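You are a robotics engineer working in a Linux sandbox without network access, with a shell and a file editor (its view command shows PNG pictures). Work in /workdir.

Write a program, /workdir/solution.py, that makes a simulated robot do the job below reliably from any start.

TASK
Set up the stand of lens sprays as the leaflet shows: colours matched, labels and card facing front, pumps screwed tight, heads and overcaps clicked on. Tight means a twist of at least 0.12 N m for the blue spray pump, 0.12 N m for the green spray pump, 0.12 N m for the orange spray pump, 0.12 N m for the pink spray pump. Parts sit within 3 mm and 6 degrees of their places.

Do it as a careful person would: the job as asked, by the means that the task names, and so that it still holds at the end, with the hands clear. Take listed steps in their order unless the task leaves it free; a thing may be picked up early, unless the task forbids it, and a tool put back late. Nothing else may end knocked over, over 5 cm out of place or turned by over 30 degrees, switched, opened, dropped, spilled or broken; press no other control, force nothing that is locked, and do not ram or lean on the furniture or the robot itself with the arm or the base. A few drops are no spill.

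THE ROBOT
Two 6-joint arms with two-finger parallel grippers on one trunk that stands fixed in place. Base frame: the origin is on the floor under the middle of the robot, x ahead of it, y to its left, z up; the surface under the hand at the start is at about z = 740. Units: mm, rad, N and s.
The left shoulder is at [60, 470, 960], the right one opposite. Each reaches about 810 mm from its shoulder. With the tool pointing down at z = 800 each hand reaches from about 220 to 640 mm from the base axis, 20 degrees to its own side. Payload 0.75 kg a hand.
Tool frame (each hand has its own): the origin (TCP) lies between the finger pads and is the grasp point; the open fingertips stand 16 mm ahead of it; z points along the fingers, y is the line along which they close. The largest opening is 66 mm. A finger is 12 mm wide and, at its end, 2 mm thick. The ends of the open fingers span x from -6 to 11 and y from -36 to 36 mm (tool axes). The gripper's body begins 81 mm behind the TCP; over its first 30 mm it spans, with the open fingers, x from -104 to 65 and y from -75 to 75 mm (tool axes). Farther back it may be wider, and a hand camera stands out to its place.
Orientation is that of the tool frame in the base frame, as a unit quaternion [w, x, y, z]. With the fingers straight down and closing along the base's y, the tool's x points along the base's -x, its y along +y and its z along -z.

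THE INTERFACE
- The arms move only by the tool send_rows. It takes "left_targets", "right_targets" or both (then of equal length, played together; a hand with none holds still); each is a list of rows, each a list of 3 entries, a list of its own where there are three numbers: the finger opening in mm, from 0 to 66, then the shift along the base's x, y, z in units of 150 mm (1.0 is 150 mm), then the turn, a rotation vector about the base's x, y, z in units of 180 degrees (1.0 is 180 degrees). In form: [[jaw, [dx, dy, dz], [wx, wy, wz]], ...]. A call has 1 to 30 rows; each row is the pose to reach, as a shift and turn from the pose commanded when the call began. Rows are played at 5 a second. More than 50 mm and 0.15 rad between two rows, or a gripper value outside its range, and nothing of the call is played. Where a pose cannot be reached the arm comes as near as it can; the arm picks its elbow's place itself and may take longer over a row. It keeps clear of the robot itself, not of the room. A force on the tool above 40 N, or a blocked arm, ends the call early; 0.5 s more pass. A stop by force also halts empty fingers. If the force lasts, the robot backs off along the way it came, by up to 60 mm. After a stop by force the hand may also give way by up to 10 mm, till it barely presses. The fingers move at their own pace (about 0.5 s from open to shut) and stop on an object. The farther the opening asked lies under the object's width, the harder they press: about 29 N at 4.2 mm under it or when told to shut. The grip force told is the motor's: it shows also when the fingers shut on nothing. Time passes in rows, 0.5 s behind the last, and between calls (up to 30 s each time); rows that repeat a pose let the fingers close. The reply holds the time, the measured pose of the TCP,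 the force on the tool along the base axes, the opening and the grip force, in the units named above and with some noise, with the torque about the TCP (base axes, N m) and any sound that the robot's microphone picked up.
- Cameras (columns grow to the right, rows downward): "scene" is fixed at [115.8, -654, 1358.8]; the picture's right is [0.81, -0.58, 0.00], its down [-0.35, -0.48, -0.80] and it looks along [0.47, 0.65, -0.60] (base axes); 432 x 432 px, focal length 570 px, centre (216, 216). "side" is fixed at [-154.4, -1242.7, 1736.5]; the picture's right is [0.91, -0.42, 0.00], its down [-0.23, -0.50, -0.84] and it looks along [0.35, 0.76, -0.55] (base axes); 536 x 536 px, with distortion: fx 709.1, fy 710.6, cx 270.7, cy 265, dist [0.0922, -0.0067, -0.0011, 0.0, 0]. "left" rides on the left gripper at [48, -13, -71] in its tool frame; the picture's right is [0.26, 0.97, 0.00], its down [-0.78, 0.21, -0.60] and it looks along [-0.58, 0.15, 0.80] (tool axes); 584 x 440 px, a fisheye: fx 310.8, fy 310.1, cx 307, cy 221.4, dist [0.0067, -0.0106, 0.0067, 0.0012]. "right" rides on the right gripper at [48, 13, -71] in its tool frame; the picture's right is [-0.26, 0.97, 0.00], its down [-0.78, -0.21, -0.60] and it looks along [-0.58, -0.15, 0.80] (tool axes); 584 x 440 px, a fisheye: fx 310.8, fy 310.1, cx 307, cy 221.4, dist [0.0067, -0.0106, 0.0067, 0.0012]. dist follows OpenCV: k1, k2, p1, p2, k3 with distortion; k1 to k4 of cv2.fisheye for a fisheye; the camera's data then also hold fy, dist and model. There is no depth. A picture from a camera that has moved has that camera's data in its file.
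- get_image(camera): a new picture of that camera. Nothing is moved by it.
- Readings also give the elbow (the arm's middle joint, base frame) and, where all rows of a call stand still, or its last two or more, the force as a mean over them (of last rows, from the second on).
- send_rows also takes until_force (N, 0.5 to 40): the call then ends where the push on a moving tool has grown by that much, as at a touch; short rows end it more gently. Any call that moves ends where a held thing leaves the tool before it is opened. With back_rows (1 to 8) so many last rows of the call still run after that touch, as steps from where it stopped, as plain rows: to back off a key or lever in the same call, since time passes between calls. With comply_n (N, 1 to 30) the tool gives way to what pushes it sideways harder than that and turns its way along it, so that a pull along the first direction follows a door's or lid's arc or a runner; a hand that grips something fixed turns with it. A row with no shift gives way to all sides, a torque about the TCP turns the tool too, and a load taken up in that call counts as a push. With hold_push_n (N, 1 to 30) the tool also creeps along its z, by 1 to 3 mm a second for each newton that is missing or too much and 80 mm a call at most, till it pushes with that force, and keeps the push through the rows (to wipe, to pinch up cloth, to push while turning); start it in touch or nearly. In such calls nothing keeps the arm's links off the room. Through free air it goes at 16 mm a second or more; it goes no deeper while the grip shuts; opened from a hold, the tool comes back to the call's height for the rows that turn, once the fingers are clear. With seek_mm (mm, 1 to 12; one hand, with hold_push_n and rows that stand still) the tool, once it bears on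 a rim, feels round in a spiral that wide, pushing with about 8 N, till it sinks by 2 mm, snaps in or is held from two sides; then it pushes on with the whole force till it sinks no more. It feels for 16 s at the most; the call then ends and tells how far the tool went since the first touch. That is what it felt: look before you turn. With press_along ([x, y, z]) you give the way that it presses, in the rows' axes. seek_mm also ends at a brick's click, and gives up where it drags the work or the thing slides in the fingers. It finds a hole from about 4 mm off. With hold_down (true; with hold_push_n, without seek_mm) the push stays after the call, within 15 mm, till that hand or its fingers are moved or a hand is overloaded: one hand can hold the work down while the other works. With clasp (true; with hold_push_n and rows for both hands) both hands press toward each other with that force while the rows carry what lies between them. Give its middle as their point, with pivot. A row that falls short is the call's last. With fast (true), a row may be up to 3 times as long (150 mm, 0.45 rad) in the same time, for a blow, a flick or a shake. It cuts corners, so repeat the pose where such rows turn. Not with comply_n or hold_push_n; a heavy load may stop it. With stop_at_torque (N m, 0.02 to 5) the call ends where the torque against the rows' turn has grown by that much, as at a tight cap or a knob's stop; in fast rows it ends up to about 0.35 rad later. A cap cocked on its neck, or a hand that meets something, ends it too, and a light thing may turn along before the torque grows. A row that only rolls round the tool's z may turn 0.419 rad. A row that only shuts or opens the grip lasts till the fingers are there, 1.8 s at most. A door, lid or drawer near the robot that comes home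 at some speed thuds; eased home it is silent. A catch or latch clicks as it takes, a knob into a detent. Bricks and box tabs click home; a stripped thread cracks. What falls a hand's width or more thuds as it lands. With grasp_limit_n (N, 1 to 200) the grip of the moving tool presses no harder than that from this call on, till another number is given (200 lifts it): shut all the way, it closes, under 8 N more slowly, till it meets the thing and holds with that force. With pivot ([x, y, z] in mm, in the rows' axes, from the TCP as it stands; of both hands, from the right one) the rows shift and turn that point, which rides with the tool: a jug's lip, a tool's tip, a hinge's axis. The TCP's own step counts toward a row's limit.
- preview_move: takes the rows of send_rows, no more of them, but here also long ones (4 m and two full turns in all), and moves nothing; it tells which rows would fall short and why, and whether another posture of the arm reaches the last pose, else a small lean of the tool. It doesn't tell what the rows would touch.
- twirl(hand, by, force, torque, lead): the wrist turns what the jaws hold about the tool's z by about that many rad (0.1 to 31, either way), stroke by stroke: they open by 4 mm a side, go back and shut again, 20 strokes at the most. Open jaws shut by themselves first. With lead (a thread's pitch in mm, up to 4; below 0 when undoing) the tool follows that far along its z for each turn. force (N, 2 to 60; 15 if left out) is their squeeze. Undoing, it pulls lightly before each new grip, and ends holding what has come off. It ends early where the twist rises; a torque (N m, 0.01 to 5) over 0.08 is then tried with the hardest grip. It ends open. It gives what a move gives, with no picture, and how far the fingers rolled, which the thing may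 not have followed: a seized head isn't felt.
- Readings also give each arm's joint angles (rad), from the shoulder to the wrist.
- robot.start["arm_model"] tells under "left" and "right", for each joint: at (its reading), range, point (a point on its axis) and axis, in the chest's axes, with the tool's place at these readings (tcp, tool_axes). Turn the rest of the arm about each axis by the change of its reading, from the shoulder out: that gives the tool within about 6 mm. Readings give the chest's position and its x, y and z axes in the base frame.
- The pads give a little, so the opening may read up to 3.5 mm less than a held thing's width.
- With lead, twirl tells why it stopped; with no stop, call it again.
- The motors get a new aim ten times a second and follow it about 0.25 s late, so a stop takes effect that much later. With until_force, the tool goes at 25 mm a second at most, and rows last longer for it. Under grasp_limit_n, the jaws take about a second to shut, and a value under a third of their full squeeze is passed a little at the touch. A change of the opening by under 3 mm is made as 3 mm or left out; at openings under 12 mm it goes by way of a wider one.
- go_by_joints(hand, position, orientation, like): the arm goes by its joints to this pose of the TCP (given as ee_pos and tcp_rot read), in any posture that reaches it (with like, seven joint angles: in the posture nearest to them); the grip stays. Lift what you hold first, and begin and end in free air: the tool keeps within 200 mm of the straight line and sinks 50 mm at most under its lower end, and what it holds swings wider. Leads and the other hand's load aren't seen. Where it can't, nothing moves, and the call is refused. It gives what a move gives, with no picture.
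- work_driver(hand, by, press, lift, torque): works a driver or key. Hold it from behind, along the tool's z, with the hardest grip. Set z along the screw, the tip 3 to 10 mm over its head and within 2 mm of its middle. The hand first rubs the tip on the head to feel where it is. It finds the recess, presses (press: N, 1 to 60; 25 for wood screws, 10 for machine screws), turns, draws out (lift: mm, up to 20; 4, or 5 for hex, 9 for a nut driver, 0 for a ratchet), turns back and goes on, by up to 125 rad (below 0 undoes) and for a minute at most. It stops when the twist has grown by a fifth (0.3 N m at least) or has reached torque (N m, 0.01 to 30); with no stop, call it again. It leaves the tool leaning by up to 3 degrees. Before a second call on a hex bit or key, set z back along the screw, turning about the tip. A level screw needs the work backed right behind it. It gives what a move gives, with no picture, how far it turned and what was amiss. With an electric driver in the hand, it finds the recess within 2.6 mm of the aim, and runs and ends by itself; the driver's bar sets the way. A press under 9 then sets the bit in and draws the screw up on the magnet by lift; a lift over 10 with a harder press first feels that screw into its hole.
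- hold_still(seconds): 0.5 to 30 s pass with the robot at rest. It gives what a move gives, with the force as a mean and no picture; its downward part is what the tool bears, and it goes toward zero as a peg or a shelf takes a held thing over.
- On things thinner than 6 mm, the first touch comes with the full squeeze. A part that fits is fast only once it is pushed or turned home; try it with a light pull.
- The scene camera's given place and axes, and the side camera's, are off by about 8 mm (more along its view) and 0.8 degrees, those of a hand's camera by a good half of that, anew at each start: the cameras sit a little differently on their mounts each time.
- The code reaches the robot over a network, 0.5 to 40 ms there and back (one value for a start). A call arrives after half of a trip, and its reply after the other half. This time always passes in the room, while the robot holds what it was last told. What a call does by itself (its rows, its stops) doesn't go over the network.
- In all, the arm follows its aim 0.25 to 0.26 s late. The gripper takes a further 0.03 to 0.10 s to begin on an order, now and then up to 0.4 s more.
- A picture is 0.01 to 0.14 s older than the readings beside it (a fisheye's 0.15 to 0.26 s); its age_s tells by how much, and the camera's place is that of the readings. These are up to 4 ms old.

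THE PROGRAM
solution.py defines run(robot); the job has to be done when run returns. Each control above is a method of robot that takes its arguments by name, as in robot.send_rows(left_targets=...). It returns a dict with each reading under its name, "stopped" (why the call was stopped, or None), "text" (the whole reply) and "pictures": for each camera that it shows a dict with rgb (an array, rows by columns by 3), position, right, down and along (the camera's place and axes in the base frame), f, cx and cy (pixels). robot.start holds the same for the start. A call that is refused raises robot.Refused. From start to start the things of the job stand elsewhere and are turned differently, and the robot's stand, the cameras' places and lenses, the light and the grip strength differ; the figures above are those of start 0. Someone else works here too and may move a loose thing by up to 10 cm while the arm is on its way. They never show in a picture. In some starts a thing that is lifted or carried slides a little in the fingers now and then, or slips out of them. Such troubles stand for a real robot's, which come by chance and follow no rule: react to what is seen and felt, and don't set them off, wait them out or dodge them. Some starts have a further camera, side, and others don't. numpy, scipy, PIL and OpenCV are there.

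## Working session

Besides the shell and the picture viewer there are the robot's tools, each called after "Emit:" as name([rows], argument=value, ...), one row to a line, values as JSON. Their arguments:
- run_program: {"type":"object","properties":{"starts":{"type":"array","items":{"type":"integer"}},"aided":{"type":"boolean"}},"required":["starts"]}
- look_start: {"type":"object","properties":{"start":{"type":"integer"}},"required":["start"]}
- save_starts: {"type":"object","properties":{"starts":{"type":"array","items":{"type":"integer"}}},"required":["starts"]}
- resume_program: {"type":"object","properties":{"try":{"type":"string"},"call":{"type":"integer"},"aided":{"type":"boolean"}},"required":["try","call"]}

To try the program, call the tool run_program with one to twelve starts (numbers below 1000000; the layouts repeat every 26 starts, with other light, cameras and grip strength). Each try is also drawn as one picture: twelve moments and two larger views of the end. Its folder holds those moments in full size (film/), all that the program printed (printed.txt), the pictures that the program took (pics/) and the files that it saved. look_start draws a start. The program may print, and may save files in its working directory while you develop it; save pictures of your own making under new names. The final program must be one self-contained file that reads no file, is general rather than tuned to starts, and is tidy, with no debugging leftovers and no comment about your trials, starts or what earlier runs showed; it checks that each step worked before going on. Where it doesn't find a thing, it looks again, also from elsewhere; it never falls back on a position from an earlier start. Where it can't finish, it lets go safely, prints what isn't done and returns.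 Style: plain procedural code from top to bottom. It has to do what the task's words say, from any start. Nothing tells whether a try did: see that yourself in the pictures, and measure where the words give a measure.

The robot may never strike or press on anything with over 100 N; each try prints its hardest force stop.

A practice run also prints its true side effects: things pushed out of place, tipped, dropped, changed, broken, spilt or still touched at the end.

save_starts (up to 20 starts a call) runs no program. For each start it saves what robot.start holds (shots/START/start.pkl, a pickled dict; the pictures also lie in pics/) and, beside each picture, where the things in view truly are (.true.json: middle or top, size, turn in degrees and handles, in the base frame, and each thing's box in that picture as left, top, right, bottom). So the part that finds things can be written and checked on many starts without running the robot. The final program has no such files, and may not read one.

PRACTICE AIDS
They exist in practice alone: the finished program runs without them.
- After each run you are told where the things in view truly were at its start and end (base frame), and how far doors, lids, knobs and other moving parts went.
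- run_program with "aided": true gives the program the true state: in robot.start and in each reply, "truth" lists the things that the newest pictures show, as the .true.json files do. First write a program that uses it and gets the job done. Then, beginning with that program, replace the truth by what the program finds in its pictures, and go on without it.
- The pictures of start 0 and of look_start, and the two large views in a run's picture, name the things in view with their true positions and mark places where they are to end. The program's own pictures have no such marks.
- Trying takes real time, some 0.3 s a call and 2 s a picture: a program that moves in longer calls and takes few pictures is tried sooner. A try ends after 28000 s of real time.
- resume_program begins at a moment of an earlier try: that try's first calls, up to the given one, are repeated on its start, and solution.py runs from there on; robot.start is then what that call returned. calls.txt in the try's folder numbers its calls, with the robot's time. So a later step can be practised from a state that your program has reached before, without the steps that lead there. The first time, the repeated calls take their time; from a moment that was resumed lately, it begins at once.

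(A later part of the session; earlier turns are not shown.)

```bash
cd /workdir && cat src/j_job.py src/k_run.py
```

```text
# ---------------------------------------------------------------- the steps of the leaflet

TWIST, THREAD_LENGTH, THREAD_PITCH = 0.12, 6.0, 2.0
CARD_TILT, CARD_ENDS = 5.5 * DEG, np.array([[0, -110, 0], [0, 110, 0]])
FACE_ON, EDGE_ON = (-1, 0.3, 0.6), (-0.4, 1, 0.3)


def seated(base, seat):
    """The pose at a seat on a base, facing the way that the stand faces."""
    return pose(apply(base["pose"], seat), the("stand")["pose"][:3, :3])


def misplacement(thing, seat, hand):
    """Looks how far a thing that was let go lies off its seat: the shift, and the turn about the upright."""
    views, back, base = [look(hand)], backed_off(tool_pose(hand), 1.2), thing["base"]
    if is_free(hand, back):
        slide(hand, back, jaw=max(STATE["jaw"][hand], 30), rest=1)
        views.append(look(hand))
    trials = []
    for place in (seat, thing["seat"][:3, 3]):
        seat_on(thing, base, inverse(base["pose"]) @ seated(base, place))
        trials.append((fit_resting(thing, views, 1.5, 2.5) * (0.85 if trials else 1), inverse(base["pose"]) @ thing["pose"]))
    quality, found = max(trials, key=lambda trial: trial[0])
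    seat_on(thing, base, found)
    if quality < 0.15:
        raise Failed(f"the {name_of(thing)} is not seen in its place")
    if thing["kind"] == "bottle":
        if mark_shown(thing, views, thing["pose"]) < 0.5:
            orient(thing, views + view_of(middle_of(thing)[None], [thing], toward=FRONT + 0.6 * UP, away=200))
        seat_on(thing, base, inverse(base["pose"]) @ thing["pose"])
    miss = inverse(seated(base, seat)) @ thing["pose"]
    note("RESULT", name_of(thing), miss[:3, 3], rotvec(miss[:3, :3])[2] / DEG, np.array([trial[0] for trial in trials]))
    return miss[:3, 3], rotvec(miss[:3, :3])[2]


def stand_bottle(bottle):
    stand, seat = the("stand"), POCKETS[bottle["colour"]]
    pick_up(bottle, [seated(stand, seat)])
    insert(bottle, stand, seat, stand["pose"][:3, :3])
    shift, yaw = misplacement(bottle, seat, let_go(bottle, stand))
    if norm(shift) > 5 or abs(yaw) > 10 * DEG:
        raise Failed("it does not sit in its pocket with the label to the front")
    seat_on(bottle, stand, pose(seat))


def drop_in(pump, bottle):
    """Sets a pump loosely on a bottle's neck."""
    goals, loose = turned(seated(bottle, SEATS["pump"]), 15), SEATS["pump"] + THREAD_LENGTH * UP
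    pump["turns"] = 0.0
    pick_up(pump, goals)
    insert(pump, bottle, SEATS["pump"], best_goal(pump, goals, 80)[:3, :3])
    if norm(misplacement(pump, loose, let_go(pump, bottle))[0]) > 5:
        raise Failed("it does not sit on the neck")


def screwing_arc(pump):
    """The hand, and its grasps along the best stroke round a pump's collar."""
    best = (-np.inf, None, None)
    for hand in HANDS:
        for pitch in (35, 45, 55, 65):
            rots = aimed(np.arange(165, -166, -15) * DEG, pitch * DEG)
            grasps = pose(10.5 * UP - rots @ (PAD + (0, 0, 10)), rots)
            tools = moved(grasps, pump["pose"][:3, 3])
            cost = posture_cost(hand, tools, "head")
            cost[clearance(hand, moved(tools, -6 * UP), 36, (pump,), alone=True) < 0] = np.inf
            for count in (9, 7, 5, 4):
                merits = 0.75 * count - np.lib.stride_tricks.sliding_window_view(cost, count).max(1)
                if merits.max() > best[0]:
                    best = (merits.max(), hand, grasps[merits.argmax():][:count])
    if best[1] is None:
        raise Failed("neither hand can turn it")
    return best[1:]


def stroke(hand, pump, grasps, force, free=None, limit=np.inf):
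    """Turns the fingers round a pump, open or shut with a force, and goes back.

    Given the twists of a free stroke, it goes piece by piece, returns the twists read beyond
    those, and ends where three in a row pass a limit.
    """
    middle, twists = pump["pose"][:3, 3], []
    path = solve_joints(hand, moved(grasps[1:], middle))
    if force:
        grip(hand, force)
    for piece in [path] if free is None else path[:, None]:
        drive(hand, piece, force=-2 * UP * bool(force), point=middle, pace=12, rest=1)
        twists += [0.0] * len(piece) if free is None else [STATE["reading"][hand + "_ft_torque"][2] - free[len(twists)]]
        if len(twists) > 2 and np.mean(twists[-3:]) > limit:
            break
    drive(hand, [joints(hand)])
    set_jaw(hand, 36)
    drive(hand, solve_joints(hand, moved(grasps[len(twists)::-1], middle + 2 * UP)), pace=25)
    learn_bias(hand)
    return twists


def screw_tight(pump, bottle):
    """Turns a pump down its thread stroke by stroke, till a firm grip meets well over the twist asked for."""
    hand, grasps = screwing_arc(pump)
    note("ARC", hand, len(grasps), np.arctan2(grasps[0, 1, 2], grasps[0, 0, 2]) / DEG, np.arcsin(-grasps[0, 2, 2]) / DEG)
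    park(OTHER[hand])
    follow_thread(pump, bottle)
    close_in(hand, pump, inverse(pump["pose"]) @ moved(grasps[0], pump["pose"][:3, 3]), 36)
    free, force, tight, most = stroke(hand, pump, grasps, 0, np.zeros(len(grasps))), 14, False, pump["turns"] + 6
    while pump["turns"] < most and not tight:
        follow_thread(pump, bottle)
        if fit_resting(bottle, [look(hand)], 1.0, 0.4) < 0.12:
            raise Failed("it is not seen between the fingers")
        descend(hand, moved(grasps[0], pump["pose"][:3, 3]), PAD + (0, 0, 10), within=0.8)
        limit, near = TWIST if force == 14 else 1.5 * TWIST, (pump["turns"] + 0.6) * THREAD_PITCH > THREAD_LENGTH
        twists = stroke(hand, pump, grasps, force, free if near else None, limit)
        pump["turns"] += len(twists) / 24
        note("STROKE", pump["turns"], force, np.array(twists))
        tight = force > 14 and np.mean(twists[-3:]) > limit
        if np.mean(twists[-3:]) > TWIST or (pump["turns"] - 1) * THREAD_PITCH > THREAD_LENGTH:
            force = min(force + 6, 38)
    withdraw(hand, 36)
    if not tight:
        raise Failed("it does not get tight")
    misplacement(pump, SEATS["pump"], hand)
    seat_on(pump, bottle, pose(SEATS["pump"]))


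def follow_thread(pump, bottle):
    seat_on(pump, bottle, pose(SEATS["pump"] + max(THREAD_LENGTH - pump["turns"] * THREAD_PITCH, 0) * UP))


def fit_pump(pump):
    bottle = the("bottle", pump["colour"])
    if pump.get("base") and not pump["sure"]:
        inspect(pump)
    if not pump.get("base"):
        drop_in(pump, bottle)
    mark("screw_" + pump["colour"])
    screw_tight(pump, bottle)


def press_top(thing):
    """Leans on the top of a head or an overcap with shut fingertips; returns the hand and the force reached."""
    rots = aimed(*lattice(np.arange(-180, 180, 15), [45, 55, 65]).T * DEG)
    top = apply(thing["pose"], 2 * SHAPES[thing["kind"]][0]["middle"])
    tools = pose(top - rots @ FINGERTIP, rots)
    costs = np.array([np.where(clearance(hand, tools, 30, (thing,), alone=True) > 3, posture_cost(hand, tools, "cap"), np.inf)
                      + norm(solve_joints(hand, tools) - joints(hand)) for hand in HANDS])
    if not np.isfinite(costs.min()):
        raise Failed("neither hand can press it")
    number, k = np.unravel_index(costs.argmin(), costs.shape)
    hand = HANDS[number]
    note("TOP", hand, np.arctan2(rots[k, 1, 2], rots[k, 0, 2]) / DEG, np.arcsin(-rots[k, 2, 2]) / DEG)
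    park(OTHER[hand])
    close_in(hand, thing, inverse(thing["pose"]) @ tools[k], 0)
    force = press(hand, 33)
    withdraw(hand, 0)
    return hand, force


def click_on(thing):
    """Sets a head or an overcap on its pump and presses it till it snaps home."""
    pump, seat = the("pump", thing["colour"]), SEATS[thing["kind"]]
    if thing.get("base") and not thing["sure"] and not STATE["snaps"]:
        inspect(thing)
    if not STATE["snaps"] and (not thing.get("base") or thing["seat"][2, 3] > seat[2] + 13):
        goals = turned(seated(pump, seat), 15)
        pick_up(thing, goals)
        mark("held_" + name_of(thing).replace(" ", "_"))
        insert(thing, pump, seat, best_goal(thing, goals, 45)[:3, :3])
        shift = misplacement(thing, seat, let_go(thing, pump))[0]
        if not STATE["snaps"] and (norm(shift[:2]) > 5 or shift[2] > 13):
            raise Failed("it does not sit on its pump")
    firm = 0
    for _ in range(3):
        if not STATE["snaps"] and firm < 2:
            seat_on(thing, pump, pose(seat + np.clip(thing["seat"][2, 3] - seat[2], 1, 6) * UP))
            hand, force = press_top(thing)
            firm += misplacement(thing, seat, hand)[0][2] < 2 and force > 27
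    note("SNAPPED", STATE["snaps"], firm)
    if not STATE["snaps"] and firm < 2:
        raise Failed("it does not click on")
    seat_on(thing, pump, pose(seat))


def hold_card(card, goal, hands):
    """Has one of some hands hold the card so that it reaches a goal; if need be, they pass it on."""
    between = pose((420, 0, MAT_TOP + 145), the("stand")["pose"][:3, :3])
    goal = between if goal is None else goal
    for _ in range(4):
        hand = card.get("hand")
        if hand in hands and joint_room(hand, np.array([tool_for(card, goal, up) for up in (0, 40)])).min() > -0.06:
            return
        if hand:
            park(OTHER[hand])
            travel(hand, tool_for(card, between))
        elif not card["sure"]:
            find_card(card)
            card["sure"] = True
        plan = plan_move(card, [goal], hands=hands) or plan_move(card, [between])
        if plan is None:
            break
        note("PLAN card", STATE["dbg"])
        take(card, plan)
        mark("card_" + card["hand"])
    raise Failed("no way is found to move it")


def corner_miss(card, goal, corner):
    """How far a corner of the held card is from its goal, by a picture from the other hand that leaves its distance as it is."""
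    view, before = look(OTHER[card["hand"]]), apply(place_of(card), corner)
    if fit_held(card, [view]) < 0.2:
        raise Failed("it is not seen in the hand")
    sight, shift = before - view["eye"][:3, 3], apply(place_of(card), corner) - before
    card["pose"] = moved(card["pose"], -(shift[:2] @ sight[:2]) / (sight[:2] @ sight[:2]) * sight @ tool_pose(card["hand"])[:3, :3])
    miss = (apply(place_of(card), corner) - apply(goal, corner)) @ the("stand")["pose"][:3, :3]
    note("  corner", miss, rotvec(place_of(card)[:3, :3] @ goal[:3, :3].T) / DEG)
    return miss


def swing_corner(card, corner, across, drop):
    """One small step by waist and shoulder alone, which takes a corner of the card across and down."""
    slopes = jacobian(card["hand"], joints(card["hand"]), apply(place_of(card), corner))[:3, :2]
    change = np.linalg.solve(np.array([the("stand")["pose"][:3, 0], -UP]) @ slopes, (across, drop))
    nudge(card["hand"], np.pad(change, (0, 4)), drop)


def watch_corner(card, base, place, corner, toward):
    """A list of one picture of a groove's end and the card over it."""
    points = apply(base["pose"] @ place, [corner + 20 * UP, 0.8 * corner + 100 * UP])
    return watch(OTHER[card["hand"]], points, [card, base], (), np.multiply(toward, (1, np.sign(corner[1]), 1)), 200)


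def find_groove(card, tilted, corner, depth, sweep):
    """Lowers a corner of the card onto a groove and sweeps it across; tells whether it drops in."""
    asides = list(sweep * np.array([0, 0, 1, 2, 1, 0, -1, -2]))
    drive(card["hand"], solve_joints(card["hand"], np.array([tool_for(card, tilted, depth + up) for up in (19, 14, 10)])), pace=4)
    learn_bias(card["hand"])
    for _ in range(22):
        across, _, height = corner_miss(card, tilted, corner) - depth * UP
        if height < -3:
            return abs(across) < 4.5
        asides = asides[int(height < 1):]
        if not asides:
            break
        astray = asides[0] - across
        drop = 1.5 if height < 1 else np.clip(height + (-3 if abs(astray) > 0.7 else 1), 0, 3)
        swing_corner(card, corner, np.clip(0.8 * astray, -3, 3), drop)
    return False


def dip_corner(card, base, place, depth, lowest, hands):
    """Sinks the tilted card's far corner to a height in a groove, a little short of its end; returns that corner."""
    hold_card(card, base["pose"] @ place, hands)
    hand, far = card["hand"], SIDE[card["hand"]]
    corner = np.array([0, 110 * far, 0])
    slanted = place @ pose(corner - (0, 10 * far, 0), turn(0, -CARD_TILT * far)) @ pose(-corner)
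    park(OTHER[hand])
    travel(hand, tool_for(card, base["pose"] @ slanted, depth + 25))
    for sweep in (0.8, -1.0, 1.3):
        views = watch_corner(card, base, place, corner, FACE_ON) + watch_corner(card, base, place, corner, EDGE_ON)
        if min(fit_resting(base, views, 4, 2.5), fit_held(card, views)) < 0.2:
            raise Failed("it is not seen over the groove")
        fit_resting(base, views[-1:], 0.7, 0.5)
        mark("card_over")
        tilted = base["pose"] @ slanted
        if find_groove(card, tilted, corner, depth, sweep):
            break
        lift(hand, 20)
    else:
        raise Failed("its corner does not find the groove")
    note(" SINK")
    height = (apply(place_of(card), corner) - apply(tilted, corner))[2]
    for _ in range(8):
        if height < lowest + 1.5:
            break
        swing_corner(card, corner, 0, min(height - lowest, 3.5))
        height = corner_miss(card, tilted, corner)[2]
    if height > depth - 6:
        raise Failed("its corner does not sink into the groove")
    return corner


def leave_card(card, goal):
    """Lets the card go and looks how high its two ends rest over a goal."""
    watcher = OTHER[let_go(card)]
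    quality = fit_card(card, [look(watcher)], [card["pose"], goal])
    heights = apply(inverse(goal) @ card["pose"], CARD_ENDS)[:, 2]
    note("MISS card", quality, heights, rotvec(card["pose"][:3, :3]) / DEG)
    if quality < 0.2:
        raise Failed("it is not seen in the groove")
    return heights


def card_to_slot(card):
    """With one corner in the slot, the card is slid to that end, levelled and let down."""
    stand = the("stand")
    corner = dip_corner(card, stand, pose(SLOT), 20, 9, HANDS)
    hand = card["hand"]
    views = [look(OTHER[hand])] + watch_corner(card, stand, pose(SLOT), corner, FACE_ON)
    fit_resting(stand, views, 1.5, 1)
    fit_held(card, views)
    goal = stand["pose"] @ pose(SLOT)
    tilted = goal @ pose(corner, turn(0, -CARD_TILT * SIDE[hand])) @ pose(-corner)
    note(" ENDS", apply(inverse(goal) @ place_of(card), corner) - corner, apply(inverse(goal) @ place_of(card), -corner)[2])
    for push in (3, 6, 9):
        for frame in (tilted, goal):
            drive(hand, line_to(hand, tool_for(card, moved(frame, push * goal[:3, :3] @ unit(corner)), 8), 2), pace=2)
            if corner_miss(card, goal, corner)[2] > 19:
                raise Failed("its corner has left the slot")
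            note(" LEVEL", round(apply(inverse(goal) @ place_of(card), -corner)[2]))
        if apply(inverse(goal) @ place_of(card), CARD_ENDS)[:, 2].max() < 16:
            break
    else:
        raise Failed("its other corner does not find the slot")
    for height in (0, -3):
        aside = (place_of(card) - goal)[:3, 3] * (1, 1, 0)
        drive(hand, line_to(hand, tool_for(card, moved(goal, aside), height), 2), pace=2)
        corner_miss(card, goal, corner)
        note(" DOWNC", round(apply(inverse(goal) @ place_of(card), -corner)[2]))
        if apply(inverse(goal) @ place_of(card), CARD_ENDS)[:, 2].max() < 4:
            break
    if leave_card(card, goal).max() > 5:
        raise Failed("it does not sit down in the slot")


def card_to_holder(card):
    """The holder's groove is no longer than the card, so the card's left end is left resting on its rim."""
    place = pose(GROOVE, turn(1, -2 * DEG))
    dip_corner(card, the("holder"), place, 18, 2, ["left"])
    if leave_card(card, the("holder")["pose"] @ place).min() > 10:
        raise Failed("it does not sit down in the holder")


def is_behind_card(thing):
    x, y, _ = apply(inverse(the("holder")["pose"]), middle_of(thing)) - GROOVE
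    return x > 0 and abs(y) < 170


def bring_forward(bottle):
    """The right hand holds the card out of the way while the left one sets a bottle down in the open."""
    hold_card(the("card"), None, ["right"])
    park("left")
    park("right")
    inspect(bottle)
    plan = plan_move(bottle, way_stations(bottle))
    if plan is None:
        raise Failed("no way is found to take it from behind the card")
    note("PLAN", name_of(bottle), STATE["dbg"])
    take(bottle, plan)
    set_down(bottle, plan["goal"])


# ---------------------------------------------------------------- the job

STEPS = (("bottle", stand_bottle), ("pump", fit_pump), ("head", click_on), ("cap", click_on))


def set_up(parts, done):
    card, colours = the("card"), ONLY(parts)
    for kind, step in STEPS:
        for _ in range(2):
            for thing in sorted((parts[kind, colour] for colour in colours), key=is_behind_card):
                if name_of(thing) in done:
                    continue
                mark(kind + "_" + thing["colour"])
                if kind == "bottle" and is_behind_card(thing):
                    attempt(bring_forward, thing, 3)
                    mark("brought")
                    if card.get("hand") and not attempt(card_to_holder, card, 3):
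                        attempt(card_to_slot, card, 3)
                    mark("returned")
                if attempt(step, thing):
                    done.append(name_of(thing))
        colours = [colour for colour in colours if f"{colour} {kind}" in done]
        if STOP == kind:
            return
    mark("card")
    if attempt(card_to_slot, card, 4):
        done.append("card")


def give_up(load):
    """Lowers a thing that could not be put anywhere till it bears, and lets it go."""
    hand = load["hand"]
    height = apply(place_of(load), outer_points(load))[:, 2].min() - MAT_TOP + 12
    descend(hand, moved(tool_pose(hand), -height * UP), FINGERTIP, height + 5)
    let_go(load)


def job(robot, parts=None, done=None):
    done = done or []
    try:
        if parts is None:
            take_over(robot)
            parts = find_all(survey())
        STATE["parts"], STATE["done"] = parts, done
        set_up(parts, done)
    except Failed as trouble:
        print(trouble)
    for hand in HANDS:
        try:
            if load_of(hand):
                give_up(load_of(hand))
            park(hand)
        except Failed as trouble:
            print(trouble)
    left = [name for name in [f"{colour} {kind}" for kind, _ in STEPS for colour in COLOURS] + ["card"] if name not in done]
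    print("Not done: " + ", ".join(left) if left else "The stand is set up.")
```

```bash
cd /workdir && cat src/h_find.py src/e_see.py
```

```text
# ---------------------------------------------------------------- finding things
# Colour votes from all pictures give likely places; there each way of resting is tried against
# the colours and then the edges. Label, nozzle and opening tell which way round a thing is.

MAT_TOP = 749.0
SURVEY = [(300, 330, 950, 0, 100, 0), (420, 340, 940, -35, 80, 25), (490, 210, 970, -35, 55, -25),
          (470, 60, 960, -15, 60, 35), (400, -30, 960, -45, 70, 0), (370, 30, 930, -30, 95, -25),
          (290, 130, 1010, 5, 75, 20), (270, 0, 930, -15, 105, 40), (400, 170, 930, -5, 85, -50),
          (330, 230, 910, -30, 60, 0), (430, 270, 1010, 0, 95, 0)]


def lattice(*axes):
    return np.stack(np.meshgrid(*axes, indexing="ij"), -1).reshape(-1, len(axes)).astype(float)


def ring(radius, count=12):
    return radius * turn(2, np.arange(count) * 2 * np.pi / count)[:, :, 0]


# points on a mark, points beside it, the way it faces, and the least contrast of a white mark (below 0: of a dark hollow)
MARK = {"bottle": (lattice([-16.7], [-9, -3, 3, 9], [27, 33, 49, 56]), lattice([-16.7], [-9, 0, 9], [14, 19]), FRONT, 0.36),
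        "head": (lattice([-6.8], [-0.8, 0, 0.8], [8.7, 9.5, 10.3]),
                 np.array([(-5.4, -3.9, 9), (-6.4, 4, 9), (-5.4, -3.9, 7), (-6.4, 4, 7), (-6.6, 0, 4.5)]), FRONT, 0.2),
        "cap": (np.vstack([ring(3.3), ring(6), ring(8.3)]), ring(10.5), -UP, -0.3)}


def name_of(thing):
    return " ".join(filter(None, (thing["colour"], thing["kind"])))


def middle_of(thing):
    return apply(place_of(thing), SHAPES[thing["kind"]][0]["middle"])


def has_heading(thing):
    return thing["kind"] not in ("pump", "cap") or abs(place_of(thing)[2, 2]) < 0.9


def survey():
    """Takes pictures from many postures and calibrates arms and cameras with them."""
    views = []
    for hand in HANDS:
        park(OTHER[hand])
        side, own = -SIDE[hand], []
        for x, y, z, heading, pitch, roll in SURVEY:
            travel(hand, pose((x, side * y - 30 * (side < 0), z), aimed(side * heading * DEG, pitch * DEG, side * roll * DEG)))
            own.append(look(hand))
        find_mount(hand, own)
        views += own
    for view in views:
        place_view(view, STATE["offset"][view["hand"]], STATE["mount"][view["hand"]])
    calibrate(views)
    return views


def on_furniture(points):
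    """The places on table, mat, stand or rack that lie under points."""
    floor = np.full(len(points), -np.inf)
    for kind in FIXED:
        frame = STATE["things"][kind, None]["pose"]
        for part in SHAPES[kind]:
            local = apply(inverse(frame), points) * (1, 1, 0) + part["middle"] * UP
            inside = (local @ part["planes"][:, :3].T + part["planes"][:, 3]).max(1) < 0
            floor[inside] = np.maximum(floor[inside], frame[2, 3] + part["corners"][:, 2].max())
    return np.c_[points[:, :2], floor]


def painted(view, points, paint):
    pixels = project(view, points)
    return likeness(sample(view["rgb"], pixels), paint) * in_picture(view, pixels)


def votes(views, points, paint):
    """The share of the pictures with a clear sight of each point that show a paint there."""
    shown = np.array([in_picture(view, project(view, points)) & in_sight(view, points, paint=paint) for view in views])
    return (shown * [painted(view, points, paint) for view in views]).sum(0) / (shown.sum(0) + 0.15 * len(views) ** 0.7)


def best_views(thing, views, count=7):
    """The nearest pictures that show most of a thing."""
    points, merits = outer_points(thing), []
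    for view in views:
        own = apply(place_of(thing, view), points)
        share = (in_picture(view, project(view, own), 4) & in_sight(view, own, [thing])).mean()
        merits.append(share ** 2 / norm(own.mean(0) - view["eye"][:3, 3]) * (share > 0.3))
    return [views[k] for k in np.argsort(merits)[::-1][:count] if merits[k] > 0]


def colour_match(thing, views, frames=None):
    """For poses of a thing: the share of it that shows in its colour, and that of its surroundings."""
    parts = [part for part in SHAPES[thing["kind"]] if part["paint"] == "own"]
    points = np.vstack([part["corners"][::5] for part in parts])
    middle, half = (points.min(0) + points.max(0)) / 2, np.ptp(points, axis=0) / 2
    shells = [middle + (points - middle) * (1 + grow / half) for grow in (-1.8, 3.5)]
    sums = np.zeros((2, 1 if frames is None else len(frames), 2))
    for view in views:
        own = place_of(thing, view)[None] if frames is None else frames
        for total, shell in zip(sums, shells):
            world = apply(own, shell).reshape(-1, 3)
            shown = in_picture(view, project(view, world))
            if len(own) == 1:
                shown &= in_sight(view, world, [thing], paint=thing["colour"])
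            total += np.stack([painted(view, world, thing["colour"]) * shown, shown], 1).reshape(len(own), -1, 2).sum(1)
    return sums[..., 0] / (sums[..., 1] + 0.15 * len(points))


def mark_shown(thing, views, frame):
    """How strongly the pictures speak for (above 0) or against a thing's mark being where a pose has it."""
    total, (on, beside, facing, least) = 0.0, MARK[thing["kind"]]
    for view in views:
        world, sight = apply(frame, np.vstack([on, beside])), view["eye"][:3, 3] - apply(frame, on.mean(0))
        weight = np.clip(unit(sight) @ frame[:3, :3] @ facing - 0.15, 0, 0.45) * min(700 / norm(sight), 4)
        if weight and in_picture(view, project(view, world)).all() and in_sight(view, world, [thing]).all():
            rgb = sample(view["rgb"], project(view, world)) + 12.0
            inner, outer = np.split(np.log(rgb.min(1)) if least > 0 else -np.log(rgb.max(1)), [len(on)])
            contrast = (inner.mean() if least > 0 else np.percentile(inner, 80)) - np.median(outer)
            total += weight * np.clip((contrast - abs(least)) / 0.22, -1, 1.5)
    return total


def orient(thing, views):
    """Turns a thing the way round that its mark shows; returns the way to look from if that is in doubt."""
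    kind, middle = thing["kind"], SHAPES[thing["kind"]][0]["middle"]
    if kind not in MARK:
        return None
    rots = turn(0, np.array([0, np.pi])) if kind == "cap" else turn(2, np.arange(0, 360, 90 if kind == "bottle" else 10) * DEG)
    frames = thing["pose"] @ pose(middle - rots @ middle, rots)
    shown = np.array([mark_shown(thing, views, frame) for frame in frames])
    facings = frames[:, :3, :3] @ MARK[kind][2]
    best = shown.argmax()
    rivals = np.where(facings @ facings[best] < 0.6, shown, -np.inf)
    thing["pose"] = frames[best]
    STATE["dbg"] = (shown[best], rivals.max())
    if shown[best] - rivals.max() > 1 and shown[best] > (0.5 if kind == "head" else -0.5):
        return None
    unsure = (shown > shown[best] - 1) & (facings[:, 2] > -0.5)
    return facings[np.argmax(np.where(unsure, -np.abs(shown) - 0.2 * facings[:, 0], -np.inf))]


def resting_turns(kind, raised):
    yaws = turn(2, np.arange(0, 360, 15) * DEG)
    standing, lying = {"bottle": (6, 24), "pump": (1, 0) if raised else (0, 24), "head": (1, 0), "cap": (1, 12)}[kind]
    return np.vstack([yaws[:standing], yaws[:lying] @ turn(1, np.pi / 2)])


def likely_spots(kind, colour, views):
    """The middles of the patches on the furniture that most pictures show in a colour."""
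    grid = on_furniture(apply(the("mat")["pose"], lattice(np.arange(-225, 285, 3.5), np.arange(-330, 325, 3.5), [0])))
    grid = grid[grid[:, 2] < MAT_TOP + (40 if kind == "bottle" else 70)]
    grid = grid[np.argsort(-sum(painted(view, grid + 5 * UP, colour) for view in views))[:2500]]
    score, spots = votes(views, grid + 5 * UP, colour), []
    while len(spots) < 15 and score.max() > 0.35:
        peak = grid[score.argmax()]
        near = (norm(grid - peak) < 45) & (score > 0.6 * score.max()) & (grid[:, 2] == peak[2])
        blob = connected_components(norm(grid[near, None] - grid[near]) < 6)[1]
        spots.append(grid[near][blob == blob[score[near].argmax()]].mean(0))
        score[norm(grid - peak) < 22] = 0
    return spots


def likely_poses(kind, colour, views):
    """The standing and the lying poses that match the colours best, each with the pictures that show it."""
    tried = {True: [], False: []}
    for spot in likely_spots(kind, colour, views):
        raised = spot[2] > MAT_TOP + 40
        frames = np.array([pose(spot, rot) if kind == "pump" and raised else resting(kind, spot, rot)
                           for rot in resting_turns(kind, raised)])
        thing = {"kind": kind, "colour": colour, "pose": frames[0]}
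        seen = best_views(thing, views, 5)
        shifts = lattice([-2, -1, 0, 1, 2], [-2, -1, 0, 1, 2], [0]) * (5 if kind == "bottle" else 2.5)
        trials = moved(frames[:, None], shifts).reshape(-1, 4, 4)
        inner, outer = colour_match(thing, seen, trials)
        merit = (inner - 0.6 * outer) * (0.8 if raised != (kind == "pump") else 1)
        if kind == "pump" and not raised and seen:
            tube = apply(trials, lattice([0], [0], np.arange(-45, -4, 5))).reshape(-1, 3)
            merit += 0.6 * inner * np.mean([painted(view, tube, "white") for view in seen], 0).reshape(len(trials), -1).mean(1)
        for upright, poses in tried.items():
            own = np.where((trials[:, 2, 2] > 0.9) == upright, merit, -1)
            poses += [(own.max(), trials[own.argmax()], seen)] * int(own.max() > 0.2)
    return [trial[1:] for poses in tried.values() for trial in sorted(poses, key=lambda trial: -trial[0])[:3]]


def find(sought, views):
    """Looks for a loose thing in pictures; tells whether it is found."""
    kind, colour, found = sought["kind"], sought["colour"], []
    STATE["things"].pop((kind, colour), None)
    STATE["dbg"] = []
    for frame, seen in likely_poses(kind, colour, views) if views else ():
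        thing = {"kind": kind, "colour": colour, "pose": frame}
        edges = fit(thing, seen, [4, 4, 1.5, 0, 0, 0.2 * has_heading(thing)]) - 0.12 * (kind == "pump" and not is_upright(thing))
        inner, outer = colour_match(thing, seen)[:, 0]
        found.append((edges + inner - 0.6 * outer, edges > 0.2 and inner > 0.55 and edges + inner > 0.9, thing["pose"]))
        STATE["dbg"] = sorted(STATE["dbg"] + [np.array([found[-1][0], edges, inner, outer])], key=lambda f: -f[0])[:2]
    _, good, frame = max(found, key=lambda trial: trial[0], default=(0, False, None))
    if good:
        STATE["things"][kind, colour] = sought
        sought.update(pose=frame, hand=None, base=None)
    return good


def view_of(points, things=(), earlier=(), toward=None, away=150):
    """A list of one picture of points by the free hand that is better placed for it, or of none."""
    views = []
    for hand in sorted(HANDS, key=lambda hand: norm(shoulder(hand) - points[0])):
        if not views and not load_of(hand):
            make_room(hand)
            views = watch(hand, points, things, earlier, toward, away)
    return views


def search(thing, views):
    """Looks over ever more of the table, outward from where a thing was thought to be, till it is found."""
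    spots = on_furniture(apply(the("mat")["pose"], lattice(np.arange(-200, 270, 30), np.arange(-300, 301, 30), [0])))
    spots = spots[spots[:, 2] < MAT_TOP + 70] + 10 * UP
    spots = spots[gaps(spots, 0) > 0]
    spots = spots[np.argsort(norm(spots - middle_of(thing)))]
    for _ in range(25):
        for view in views:
            spots = spots[~(in_picture(view, project(view, spots), 20) & in_sight(view, spots) & (norm(spots - view["eye"][:3, 3]) < 400))]
        if not len(spots):
            break
        new, spots = view_of(spots[:1], toward=UP, away=250), spots[1:]
        views += new
        if new and find(thing, views):
            return
    raise Failed(f"the {name_of(thing)} is not found")


def is_still_there(thing):
    """Looks at a thing's place from up to three sides."""
    views = []
    for _ in range(3):
        views += view_of(middle_of(thing)[None], [thing] + riders(thing), views, away=180)
        if fit_resting(thing, views[-1:], 3, 3) > 0.2:
            return True
    return False


def fit_card(card, views, frames):
    """Measures where the card stands, starting from each of some poses."""
    trials = []
    for frame in frames:
        for search in (([2, 2, 2, 0.02, 0.03, 0.005], 5), ([3, 6, 6, 0.05, 0.06, 0.005], 20)):
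            card["pose"] = frame
            trials.append((fit(card, views, *search) * (0.9 if trials else 1), card["pose"]))
    quality, card["pose"] = max(trials, key=lambda trial: trial[0])
    note("card fit", np.array([trial[0] for trial in trials]))
    return quality


def find_card(card):
    """Looks for the card in the holder and in the stand, first where it was nearer."""
    frames = [the("holder")["pose"] @ pose(GROOVE), the("stand")["pose"] @ pose(SLOT)]
    for frame in sorted(frames, key=lambda frame: norm((frame - card["pose"])[:3, 3])):
        before, views = card["pose"], []
        for side in (-0.6, 0.6):
            views += view_of(apply(frame, [110 * UP, 160 * UP]), [card], views, (-1, side, 0.7), 270)
        if fit_card(card, views, [frame, moved(frame, 9 * UP)]) > 0.25:
            return
        card["pose"] = before
    raise Failed("the card is not found")


def inspect(thing):
    """Makes sure by fresh pictures where a thing is and which way round."""
    thing["sure"] = bool(thing.get("base")) and is_still_there(thing)
    if thing["sure"]:
        return
    views, toward = [], None
    for _ in range(5):
        views += view_of(middle_of(thing)[None], [thing], views, toward, 150 if views else 220)
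        if not find(thing, views):
            search(thing, views)
        toward, asked = orient(thing, views), toward
        note("inspect", name_of(thing), middle_of(thing), thing["pose"][:3, 0], thing["pose"][2, 2], toward, STATE["dbg"])
        thing["sure"] = toward is None
        if (thing["sure"] or (asked is not None and toward @ asked > 0.9)) and len(best_views(thing, views)) > 1:
            break
    fit_resting(thing, best_views(thing, views), 2)


def find_stand(stand, views):
    """Looks for the dark block that is the stand; tells whether it is found."""
    STATE["things"].pop(("stand", None), None)
    xs, ys = np.arange(330, 740, 5), np.arange(-330, 330, 5)
    dark = votes(views, lattice(xs, ys, [MAT_TOP + 30]), "dark").reshape(len(xs), len(ys)).astype(np.float32)
    STATE["things"]["stand", None], before, trials = stand, stand["pose"], []
    for yaw in np.arange(-45, 46, 3) * DEG:
        local = np.abs(lattice(np.arange(-160, 161, 5), np.arange(-170, 171, 5), [0]) @ turn(2, yaw))[:, :2] - (45, 135)
        inside, around = local.max(1) < 0, np.abs(local.max(1) - 18) < 12
        match = cv2.filter2D(dark, -1, (inside / inside.sum() - around / around.sum()).reshape(65, -1))
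        i, j = np.unravel_index(match.argmax(), match.shape)
        trials.append((match.max(), xs[i], ys[j], yaw))
    match, x, y, yaw = max(trials)
    put(stand, pose((x, y, before[2, 3]), turn(2, yaw)))
    if match > 0.25 and fit(stand, best_views(stand, views, 10), [6, 6, 2, 0, 0, 0.04], 12) > 0.15:
        return True
    put(stand, before)
    return False


def check_stand():
    """Looks whether the stand is where it was, and finds it anew if not."""
    stand, views = the("stand"), []
    for side in (0, -1, 1):
        views += view_of(middle_of(stand)[None] + 20 * UP, [stand] + riders(stand), toward=(-0.5, 0.7 * side, 1), away=270)
        if not views or fit_resting(stand, views, 4, 2) > 0.25:
            return
    find_stand(stand, views)


def find_kit(views):
    """Finds the stand, and with it the mat and the fixtures; then the card in its holder."""
    stand = {"kind": "stand", "colour": None, "pose": pose(MAT_TOP * UP)}
    if not find_stand(stand, views):
        raise Failed("the stand is not found")
    STATE["things"].update({(kind, None): dict(stand, kind=kind) for kind in FIXED})
    card = {"kind": "card", "colour": None, "pose": stand["pose"] @ pose(GROOVE)}
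    card["sure"] = fit(card, best_views(card, views, 8), [4, 4, 2, 0, 0.05, 0.02]) > 0.2
    STATE["things"]["card", None] = card


def find_all(views):
    """Finds the kit and its parts; a part that is not found is first sought where its kind is kept."""
    find_kit(views)
    kept = {"bottle": GROOVE + (70, 0, 0), "pump": (115, -165, 56), "cap": (-110, -220, 0), "head": (0, -220, 0)}
    parts = {(kind, colour): {"kind": kind, "colour": colour, "pose": the("mat")["pose"] @ pose(place), "sure": False}
             for kind, place in kept.items() for colour in COLOURS}
    for thing in [thing for thing in parts.values() if find(thing, views)]:
        seen = best_views(thing, views)
        thing["sure"] = orient(thing, views) is None and len(seen) > 2
        fit(thing, seen, [2, 2, 1.5, 0, 0, 0.1 * has_heading(thing)], 4)
    for key, thing in parts.items():
        if key not in STATE["things"]:
            attempt(inspect, thing, 1)
    return parts
# ---------------------------------------------------------------- measuring things in pictures

HUES = {"blue": (222, 32, 0.35), "green": (125, 48, 0.3), "orange": (22, 13, 0.68), "pink": (335, 30, 0.33)}


def ramp(values, middle, width):
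    return np.clip((values - middle) / width + 0.5, 0, 1)


def likeness(rgb, paint):
    """How much colours look like a paint, from 0 to 1."""
    hsv = cv2.cvtColor(np.float32(rgb).reshape(-1, 1, 3) / 255, cv2.COLOR_RGB2HSV).reshape(np.shape(rgb))
    hue, strength, light = np.moveaxis(hsv, -1, 0)
    if paint == "dark":
        return ramp(-light, -0.45, 0.2) * ramp(rgb[..., 2] + 14.0 - 0.85 * rgb[..., 0], 0, 14)
    if paint == "shade":
        return -2 * np.log(light + 0.05)
    if paint == "white":
        return ramp(-strength, -0.3, 0.25)
    middle, spread, least = HUES[paint]
    return ramp(spread - np.abs(wrap((hue - middle) * DEG)) / DEG, 0, 8) * ramp(strength, least, 0.14) * ramp(light, 0.1, 0.06)


def outline(view, thing, part, frame):
    """A part's outline as far as it shows: points in the thing's frame, pixels, outward directions."""
    points, along, first, second = np.moveaxis(part["edges"], 1, 0)
    to_eye = apply(inverse(frame), view["eye"][:3, 3]) - points
    rim = (first * to_eye).sum(1) * (second * to_eye).sum(1) < 0
    points, along, outward = points[rim], along[rim], unit(first + second)[rim]
    across = unit(np.cross(along, to_eye[rim]))
    across *= np.sign((across * outward).sum(1))[:, None]
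    points = points + part["rounding"] * (outward[:, 2:] > 0) * (across - outward / (outward * first[rim]).sum(1)[:, None])
    pixels, ahead, outside = (project(view, apply(frame, p)) for p in (points, points + along, points + across))
    normals = unit((ahead - pixels)[:, ::-1] * (1, -1))
    normals *= np.sign((normals * (outside - pixels)).sum(1))[:, None]
    keep = in_picture(view, pixels, 6)
    keep[keep] = in_sight(view, apply(frame, points[keep]), [thing], None if part["paint"] == "shade" else part)
    return points[keep], pixels[keep], normals[keep]


def find_edges(view, pixels, normals, paint, reach):
    """The three likeliest edges along each normal: how many pixels out they lie, and their worth."""
    steps = np.arange(-reach - 4, reach + 4.5)
    spots = pixels[:, None] + steps[:, None] * normals[:, None]
    line = np.mean([sample(view["rgb"], spots + aside * normals[:, None, ::-1] * (1, -1)) for aside in (-1.2, 0, 1.2)], 0)
    windows = np.lib.stride_tricks.sliding_window_view(line, 7, axis=1)
    step = norm(windows @ np.array([0, 0.35, 0.65, 0, -0.65, -0.35, 0]))
    worth = step ** 2 / (step ** 2 + (0.1 * norm(windows.mean(-1)) + 6) ** 2)
    drop = 0 if paint is None else np.lib.stride_tricks.sliding_window_view(
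        likeness(line, paint), 7, axis=1) @ np.array([1, 1, 1, 0, -1, -1, -1]) / 3
    before, peak, after = step[:, :-2], step[:, 1:-1], step[:, 2:]
    worth = (worth * np.clip(0.45 + 0.55 * drop, 0, 1))[:, 1:-1] * (peak >= before) * (peak > after)
    shifts = steps[4:-4] + np.clip(0.5 * (before - after) / np.minimum(before - 2 * peak + after, -1e-3), -0.5, 0.5)
    best = np.argsort(-worth, axis=1)[:, :3]
    return np.take_along_axis(shifts, best, 1), np.take_along_axis(worth, best, 1)


def match_edges(slopes, shifts, worths, spread, guesses, widths):
    """The unknowns that put most outline points on an edge, and the worth of each point's edge."""
    for width in widths:
        misses = shifts - (guesses @ slopes.T)[..., None]
        pulls = worths * np.exp(-0.5 * (misses / width[:, None]) ** 2)
        chosen = pulls.argmax(2)[..., None]
        pull, miss = (np.take_along_axis(values, chosen, 2)[..., 0] for values in (pulls, misses))
        weighted = slopes.T * (0.6 * pull / width ** 2)[:, None]
        merit = 0.6 * pull.sum(1) - 0.5 * ((guesses / spread) ** 2).sum(1)
        guesses = guesses + np.linalg.solve(weighted @ slopes + np.diag(spread ** -2.0), (
            (weighted * miss[:, None]).sum(2) - guesses / spread ** 2)[..., None])[..., 0]
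    return guesses[merit.argmax()], pull[merit.argmax()]


def fit(thing, views, spread, reach=8.0, swivel=0.0):
    """Moves a thing with its riders till their outlines lie on the pictures' edges; returns how well they do.

    spread: how far the pose may be off along and about each axis; swivel: and about the thing's
    own z; reach: how far to look, in mm.
    """
    if not views:
        return 0.0
    begin, middle = thing["pose"], SHAPES[thing["kind"]][0]["middle"]
    parts = [(member, part, inverse(begin) @ member["pose"])
             for member in [thing] + riders(thing) for part in SHAPES[member["kind"]]]
    sizes = np.array([view["focal"][0] / norm(apply(place_of(thing, view), middle) - view["eye"][:3, 3]) for view in views])
    play_of = [0.1 if view["hand"] == thing.get("hand") or len(views) == 1 else 0.35 for view in views]
    spread = np.maximum(np.r_[spread, swivel, 0.15, np.repeat(play_of, 3)], 1e-6)
    unknown, chance = np.zeros(len(spread)), np.random.default_rng(0)
    for span in (reach, max(reach / 3, 1.5), 1.5):
        lines = [(np.zeros((0, len(spread))), np.zeros((0, 3)), np.zeros((0, 3)), np.zeros(0))]
        for number, view in enumerate(views):
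            own = slice(8 + 3 * number, 11 + 3 * number)
            frame = moved(place_of(thing, view), unknown[own])
            carrier = (frame @ inverse(thing["pose"]))[:3, :3]
            for member, part, seat in parts:
                points, pixels, normals = outline(view, member, part, frame @ seat)
                if len(points) < 3:
                    continue
                shifts, worths = find_edges(view, pixels, normals, paint_of(member, part),
                                            int(np.clip(span * sizes[number], 3, 45)))
                points, slope = apply(seat, points), np.zeros((len(points), len(spread)))
                slope[:, own] = np.stack([((project(view, apply(frame, points) + 0.1 * axis) - pixels) * normals).sum(1) * 10
                                          for axis in np.eye(3)], 1)
                slope[:, :3] = slope[:, own] @ carrier
                slope[:, 3:6] = np.cross((points - middle) @ thing["pose"][:3, :3].T, slope[:, :3])
                slope[:, 6] = slope[:, 3:6] @ thing["pose"][:3, 2]
                shifts, slope[:, 7] = shifts + (slope @ unknown)[:, None], 1
                lines.append((slope, shifts, worths, np.full(len(points), sizes[number])))
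        slopes, shifts, worths, scales = (np.concatenate(column) for column in zip(*lines))
        count = int(np.clip(12000 / (len(slopes) + 1), 2, 60)) if span == reach else 1
        guesses = np.tile(unknown, (count, 1))
        guesses[1:, :7] += chance.normal(size=(count - 1, 7)) * spread[:7]
        widths = [np.maximum(scales * span * share, 0.8) for share in (0.3, 0.3, 0.2, 0.12, 0.07, 0.04, 0.04, 0.04)]
        unknown, pull = match_edges(slopes, shifts, worths, spread, guesses, widths)
        rot = spin(unknown[3:6]) @ begin[:3, :3] @ turn(2, unknown[6])
        put(thing, pose(apply(begin, middle) + unknown[:3] - rot @ middle, rot))
    return pull.sum() / max(len(pull), 15)


def find_mount(hand, views):
    """Finds how a camera sits on its hand from the edges of the open fingers."""
    view = dict(views[0], rgb=np.percentile([v["rgb"] for v in views], 75, axis=0).astype(np.uint8))
    (tip, back, front, _, thick), (root, far_back, far_front, far_inner, far_outer) = FINGER[:2]
    lines = [((back, 0, tip), (far_back, far_inner, root), 14), ((front, thick, tip), (far_front, far_outer, root), 14),
             ((back, 0, tip), (front, 0, tip), 5)]
    points = np.vstack([np.linspace(a, b, count + 2)[1:-1] for a, b, count in lines])
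    along = np.vstack([np.tile(unit(np.subtract(b, a)), (count, 1)) for a, b, count in lines])
    points = points + (0, view["hands"][hand][1] / 2, 0)
    points, along = np.vstack([points, points * (1, -1, 1)]) + (0, PAD[1], 0), np.vstack([along, along * (1, -1, 1)])

    def seen(mount, where):
        view["eye"] = pose(view["mount"][:3, 3] + mount[:3], spin(mount[3:6]) @ view["mount"][:3, :3])
        return project(view, where)

    mount, spread = np.zeros(7), np.array([4, 4, 6, 0.008, 0.008, 0.008, 0.2])
    for reach in (40, 25, 12, 6, 3):
        pixels = seen(mount, points)
        normals = unit((seen(mount, points + along) - pixels)[:, ::-1] * (1, -1))
        inside = np.repeat(pixels.reshape(2, -1, 2).mean(1), len(points) // 2, 0)
        normals *= np.sign(((pixels - inside) * normals).sum(1))[:, None]
        shift, worth = (values[:, 0] for values in find_edges(view, pixels, normals, "dark", reach))
        found = worth > 0.6
        slopes = np.stack([((seen(mount + step, points) - pixels) * normals).sum(1) * 1e4
                           for step in np.eye(7) * 1e-4], 1)[found] + np.eye(7)[6]
        misses = shift[found] + slopes[:, :6] @ mount[:6]
        for _ in range(5):
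            weight = 6 / (1 + ((misses - slopes @ mount) / (reach / 3)) ** 2)
            mount = np.linalg.solve((slopes.T * weight) @ slopes + np.diag(spread ** -2.0), (slopes.T * weight) @ misses)
    if (np.abs(misses - slopes @ mount) < 1).sum() < 45:
        raise Failed(f"the fingers are not found in the {hand} camera's pictures")
    STATE["mount"][hand], STATE["lens"][hand] = mount[:6], view
```

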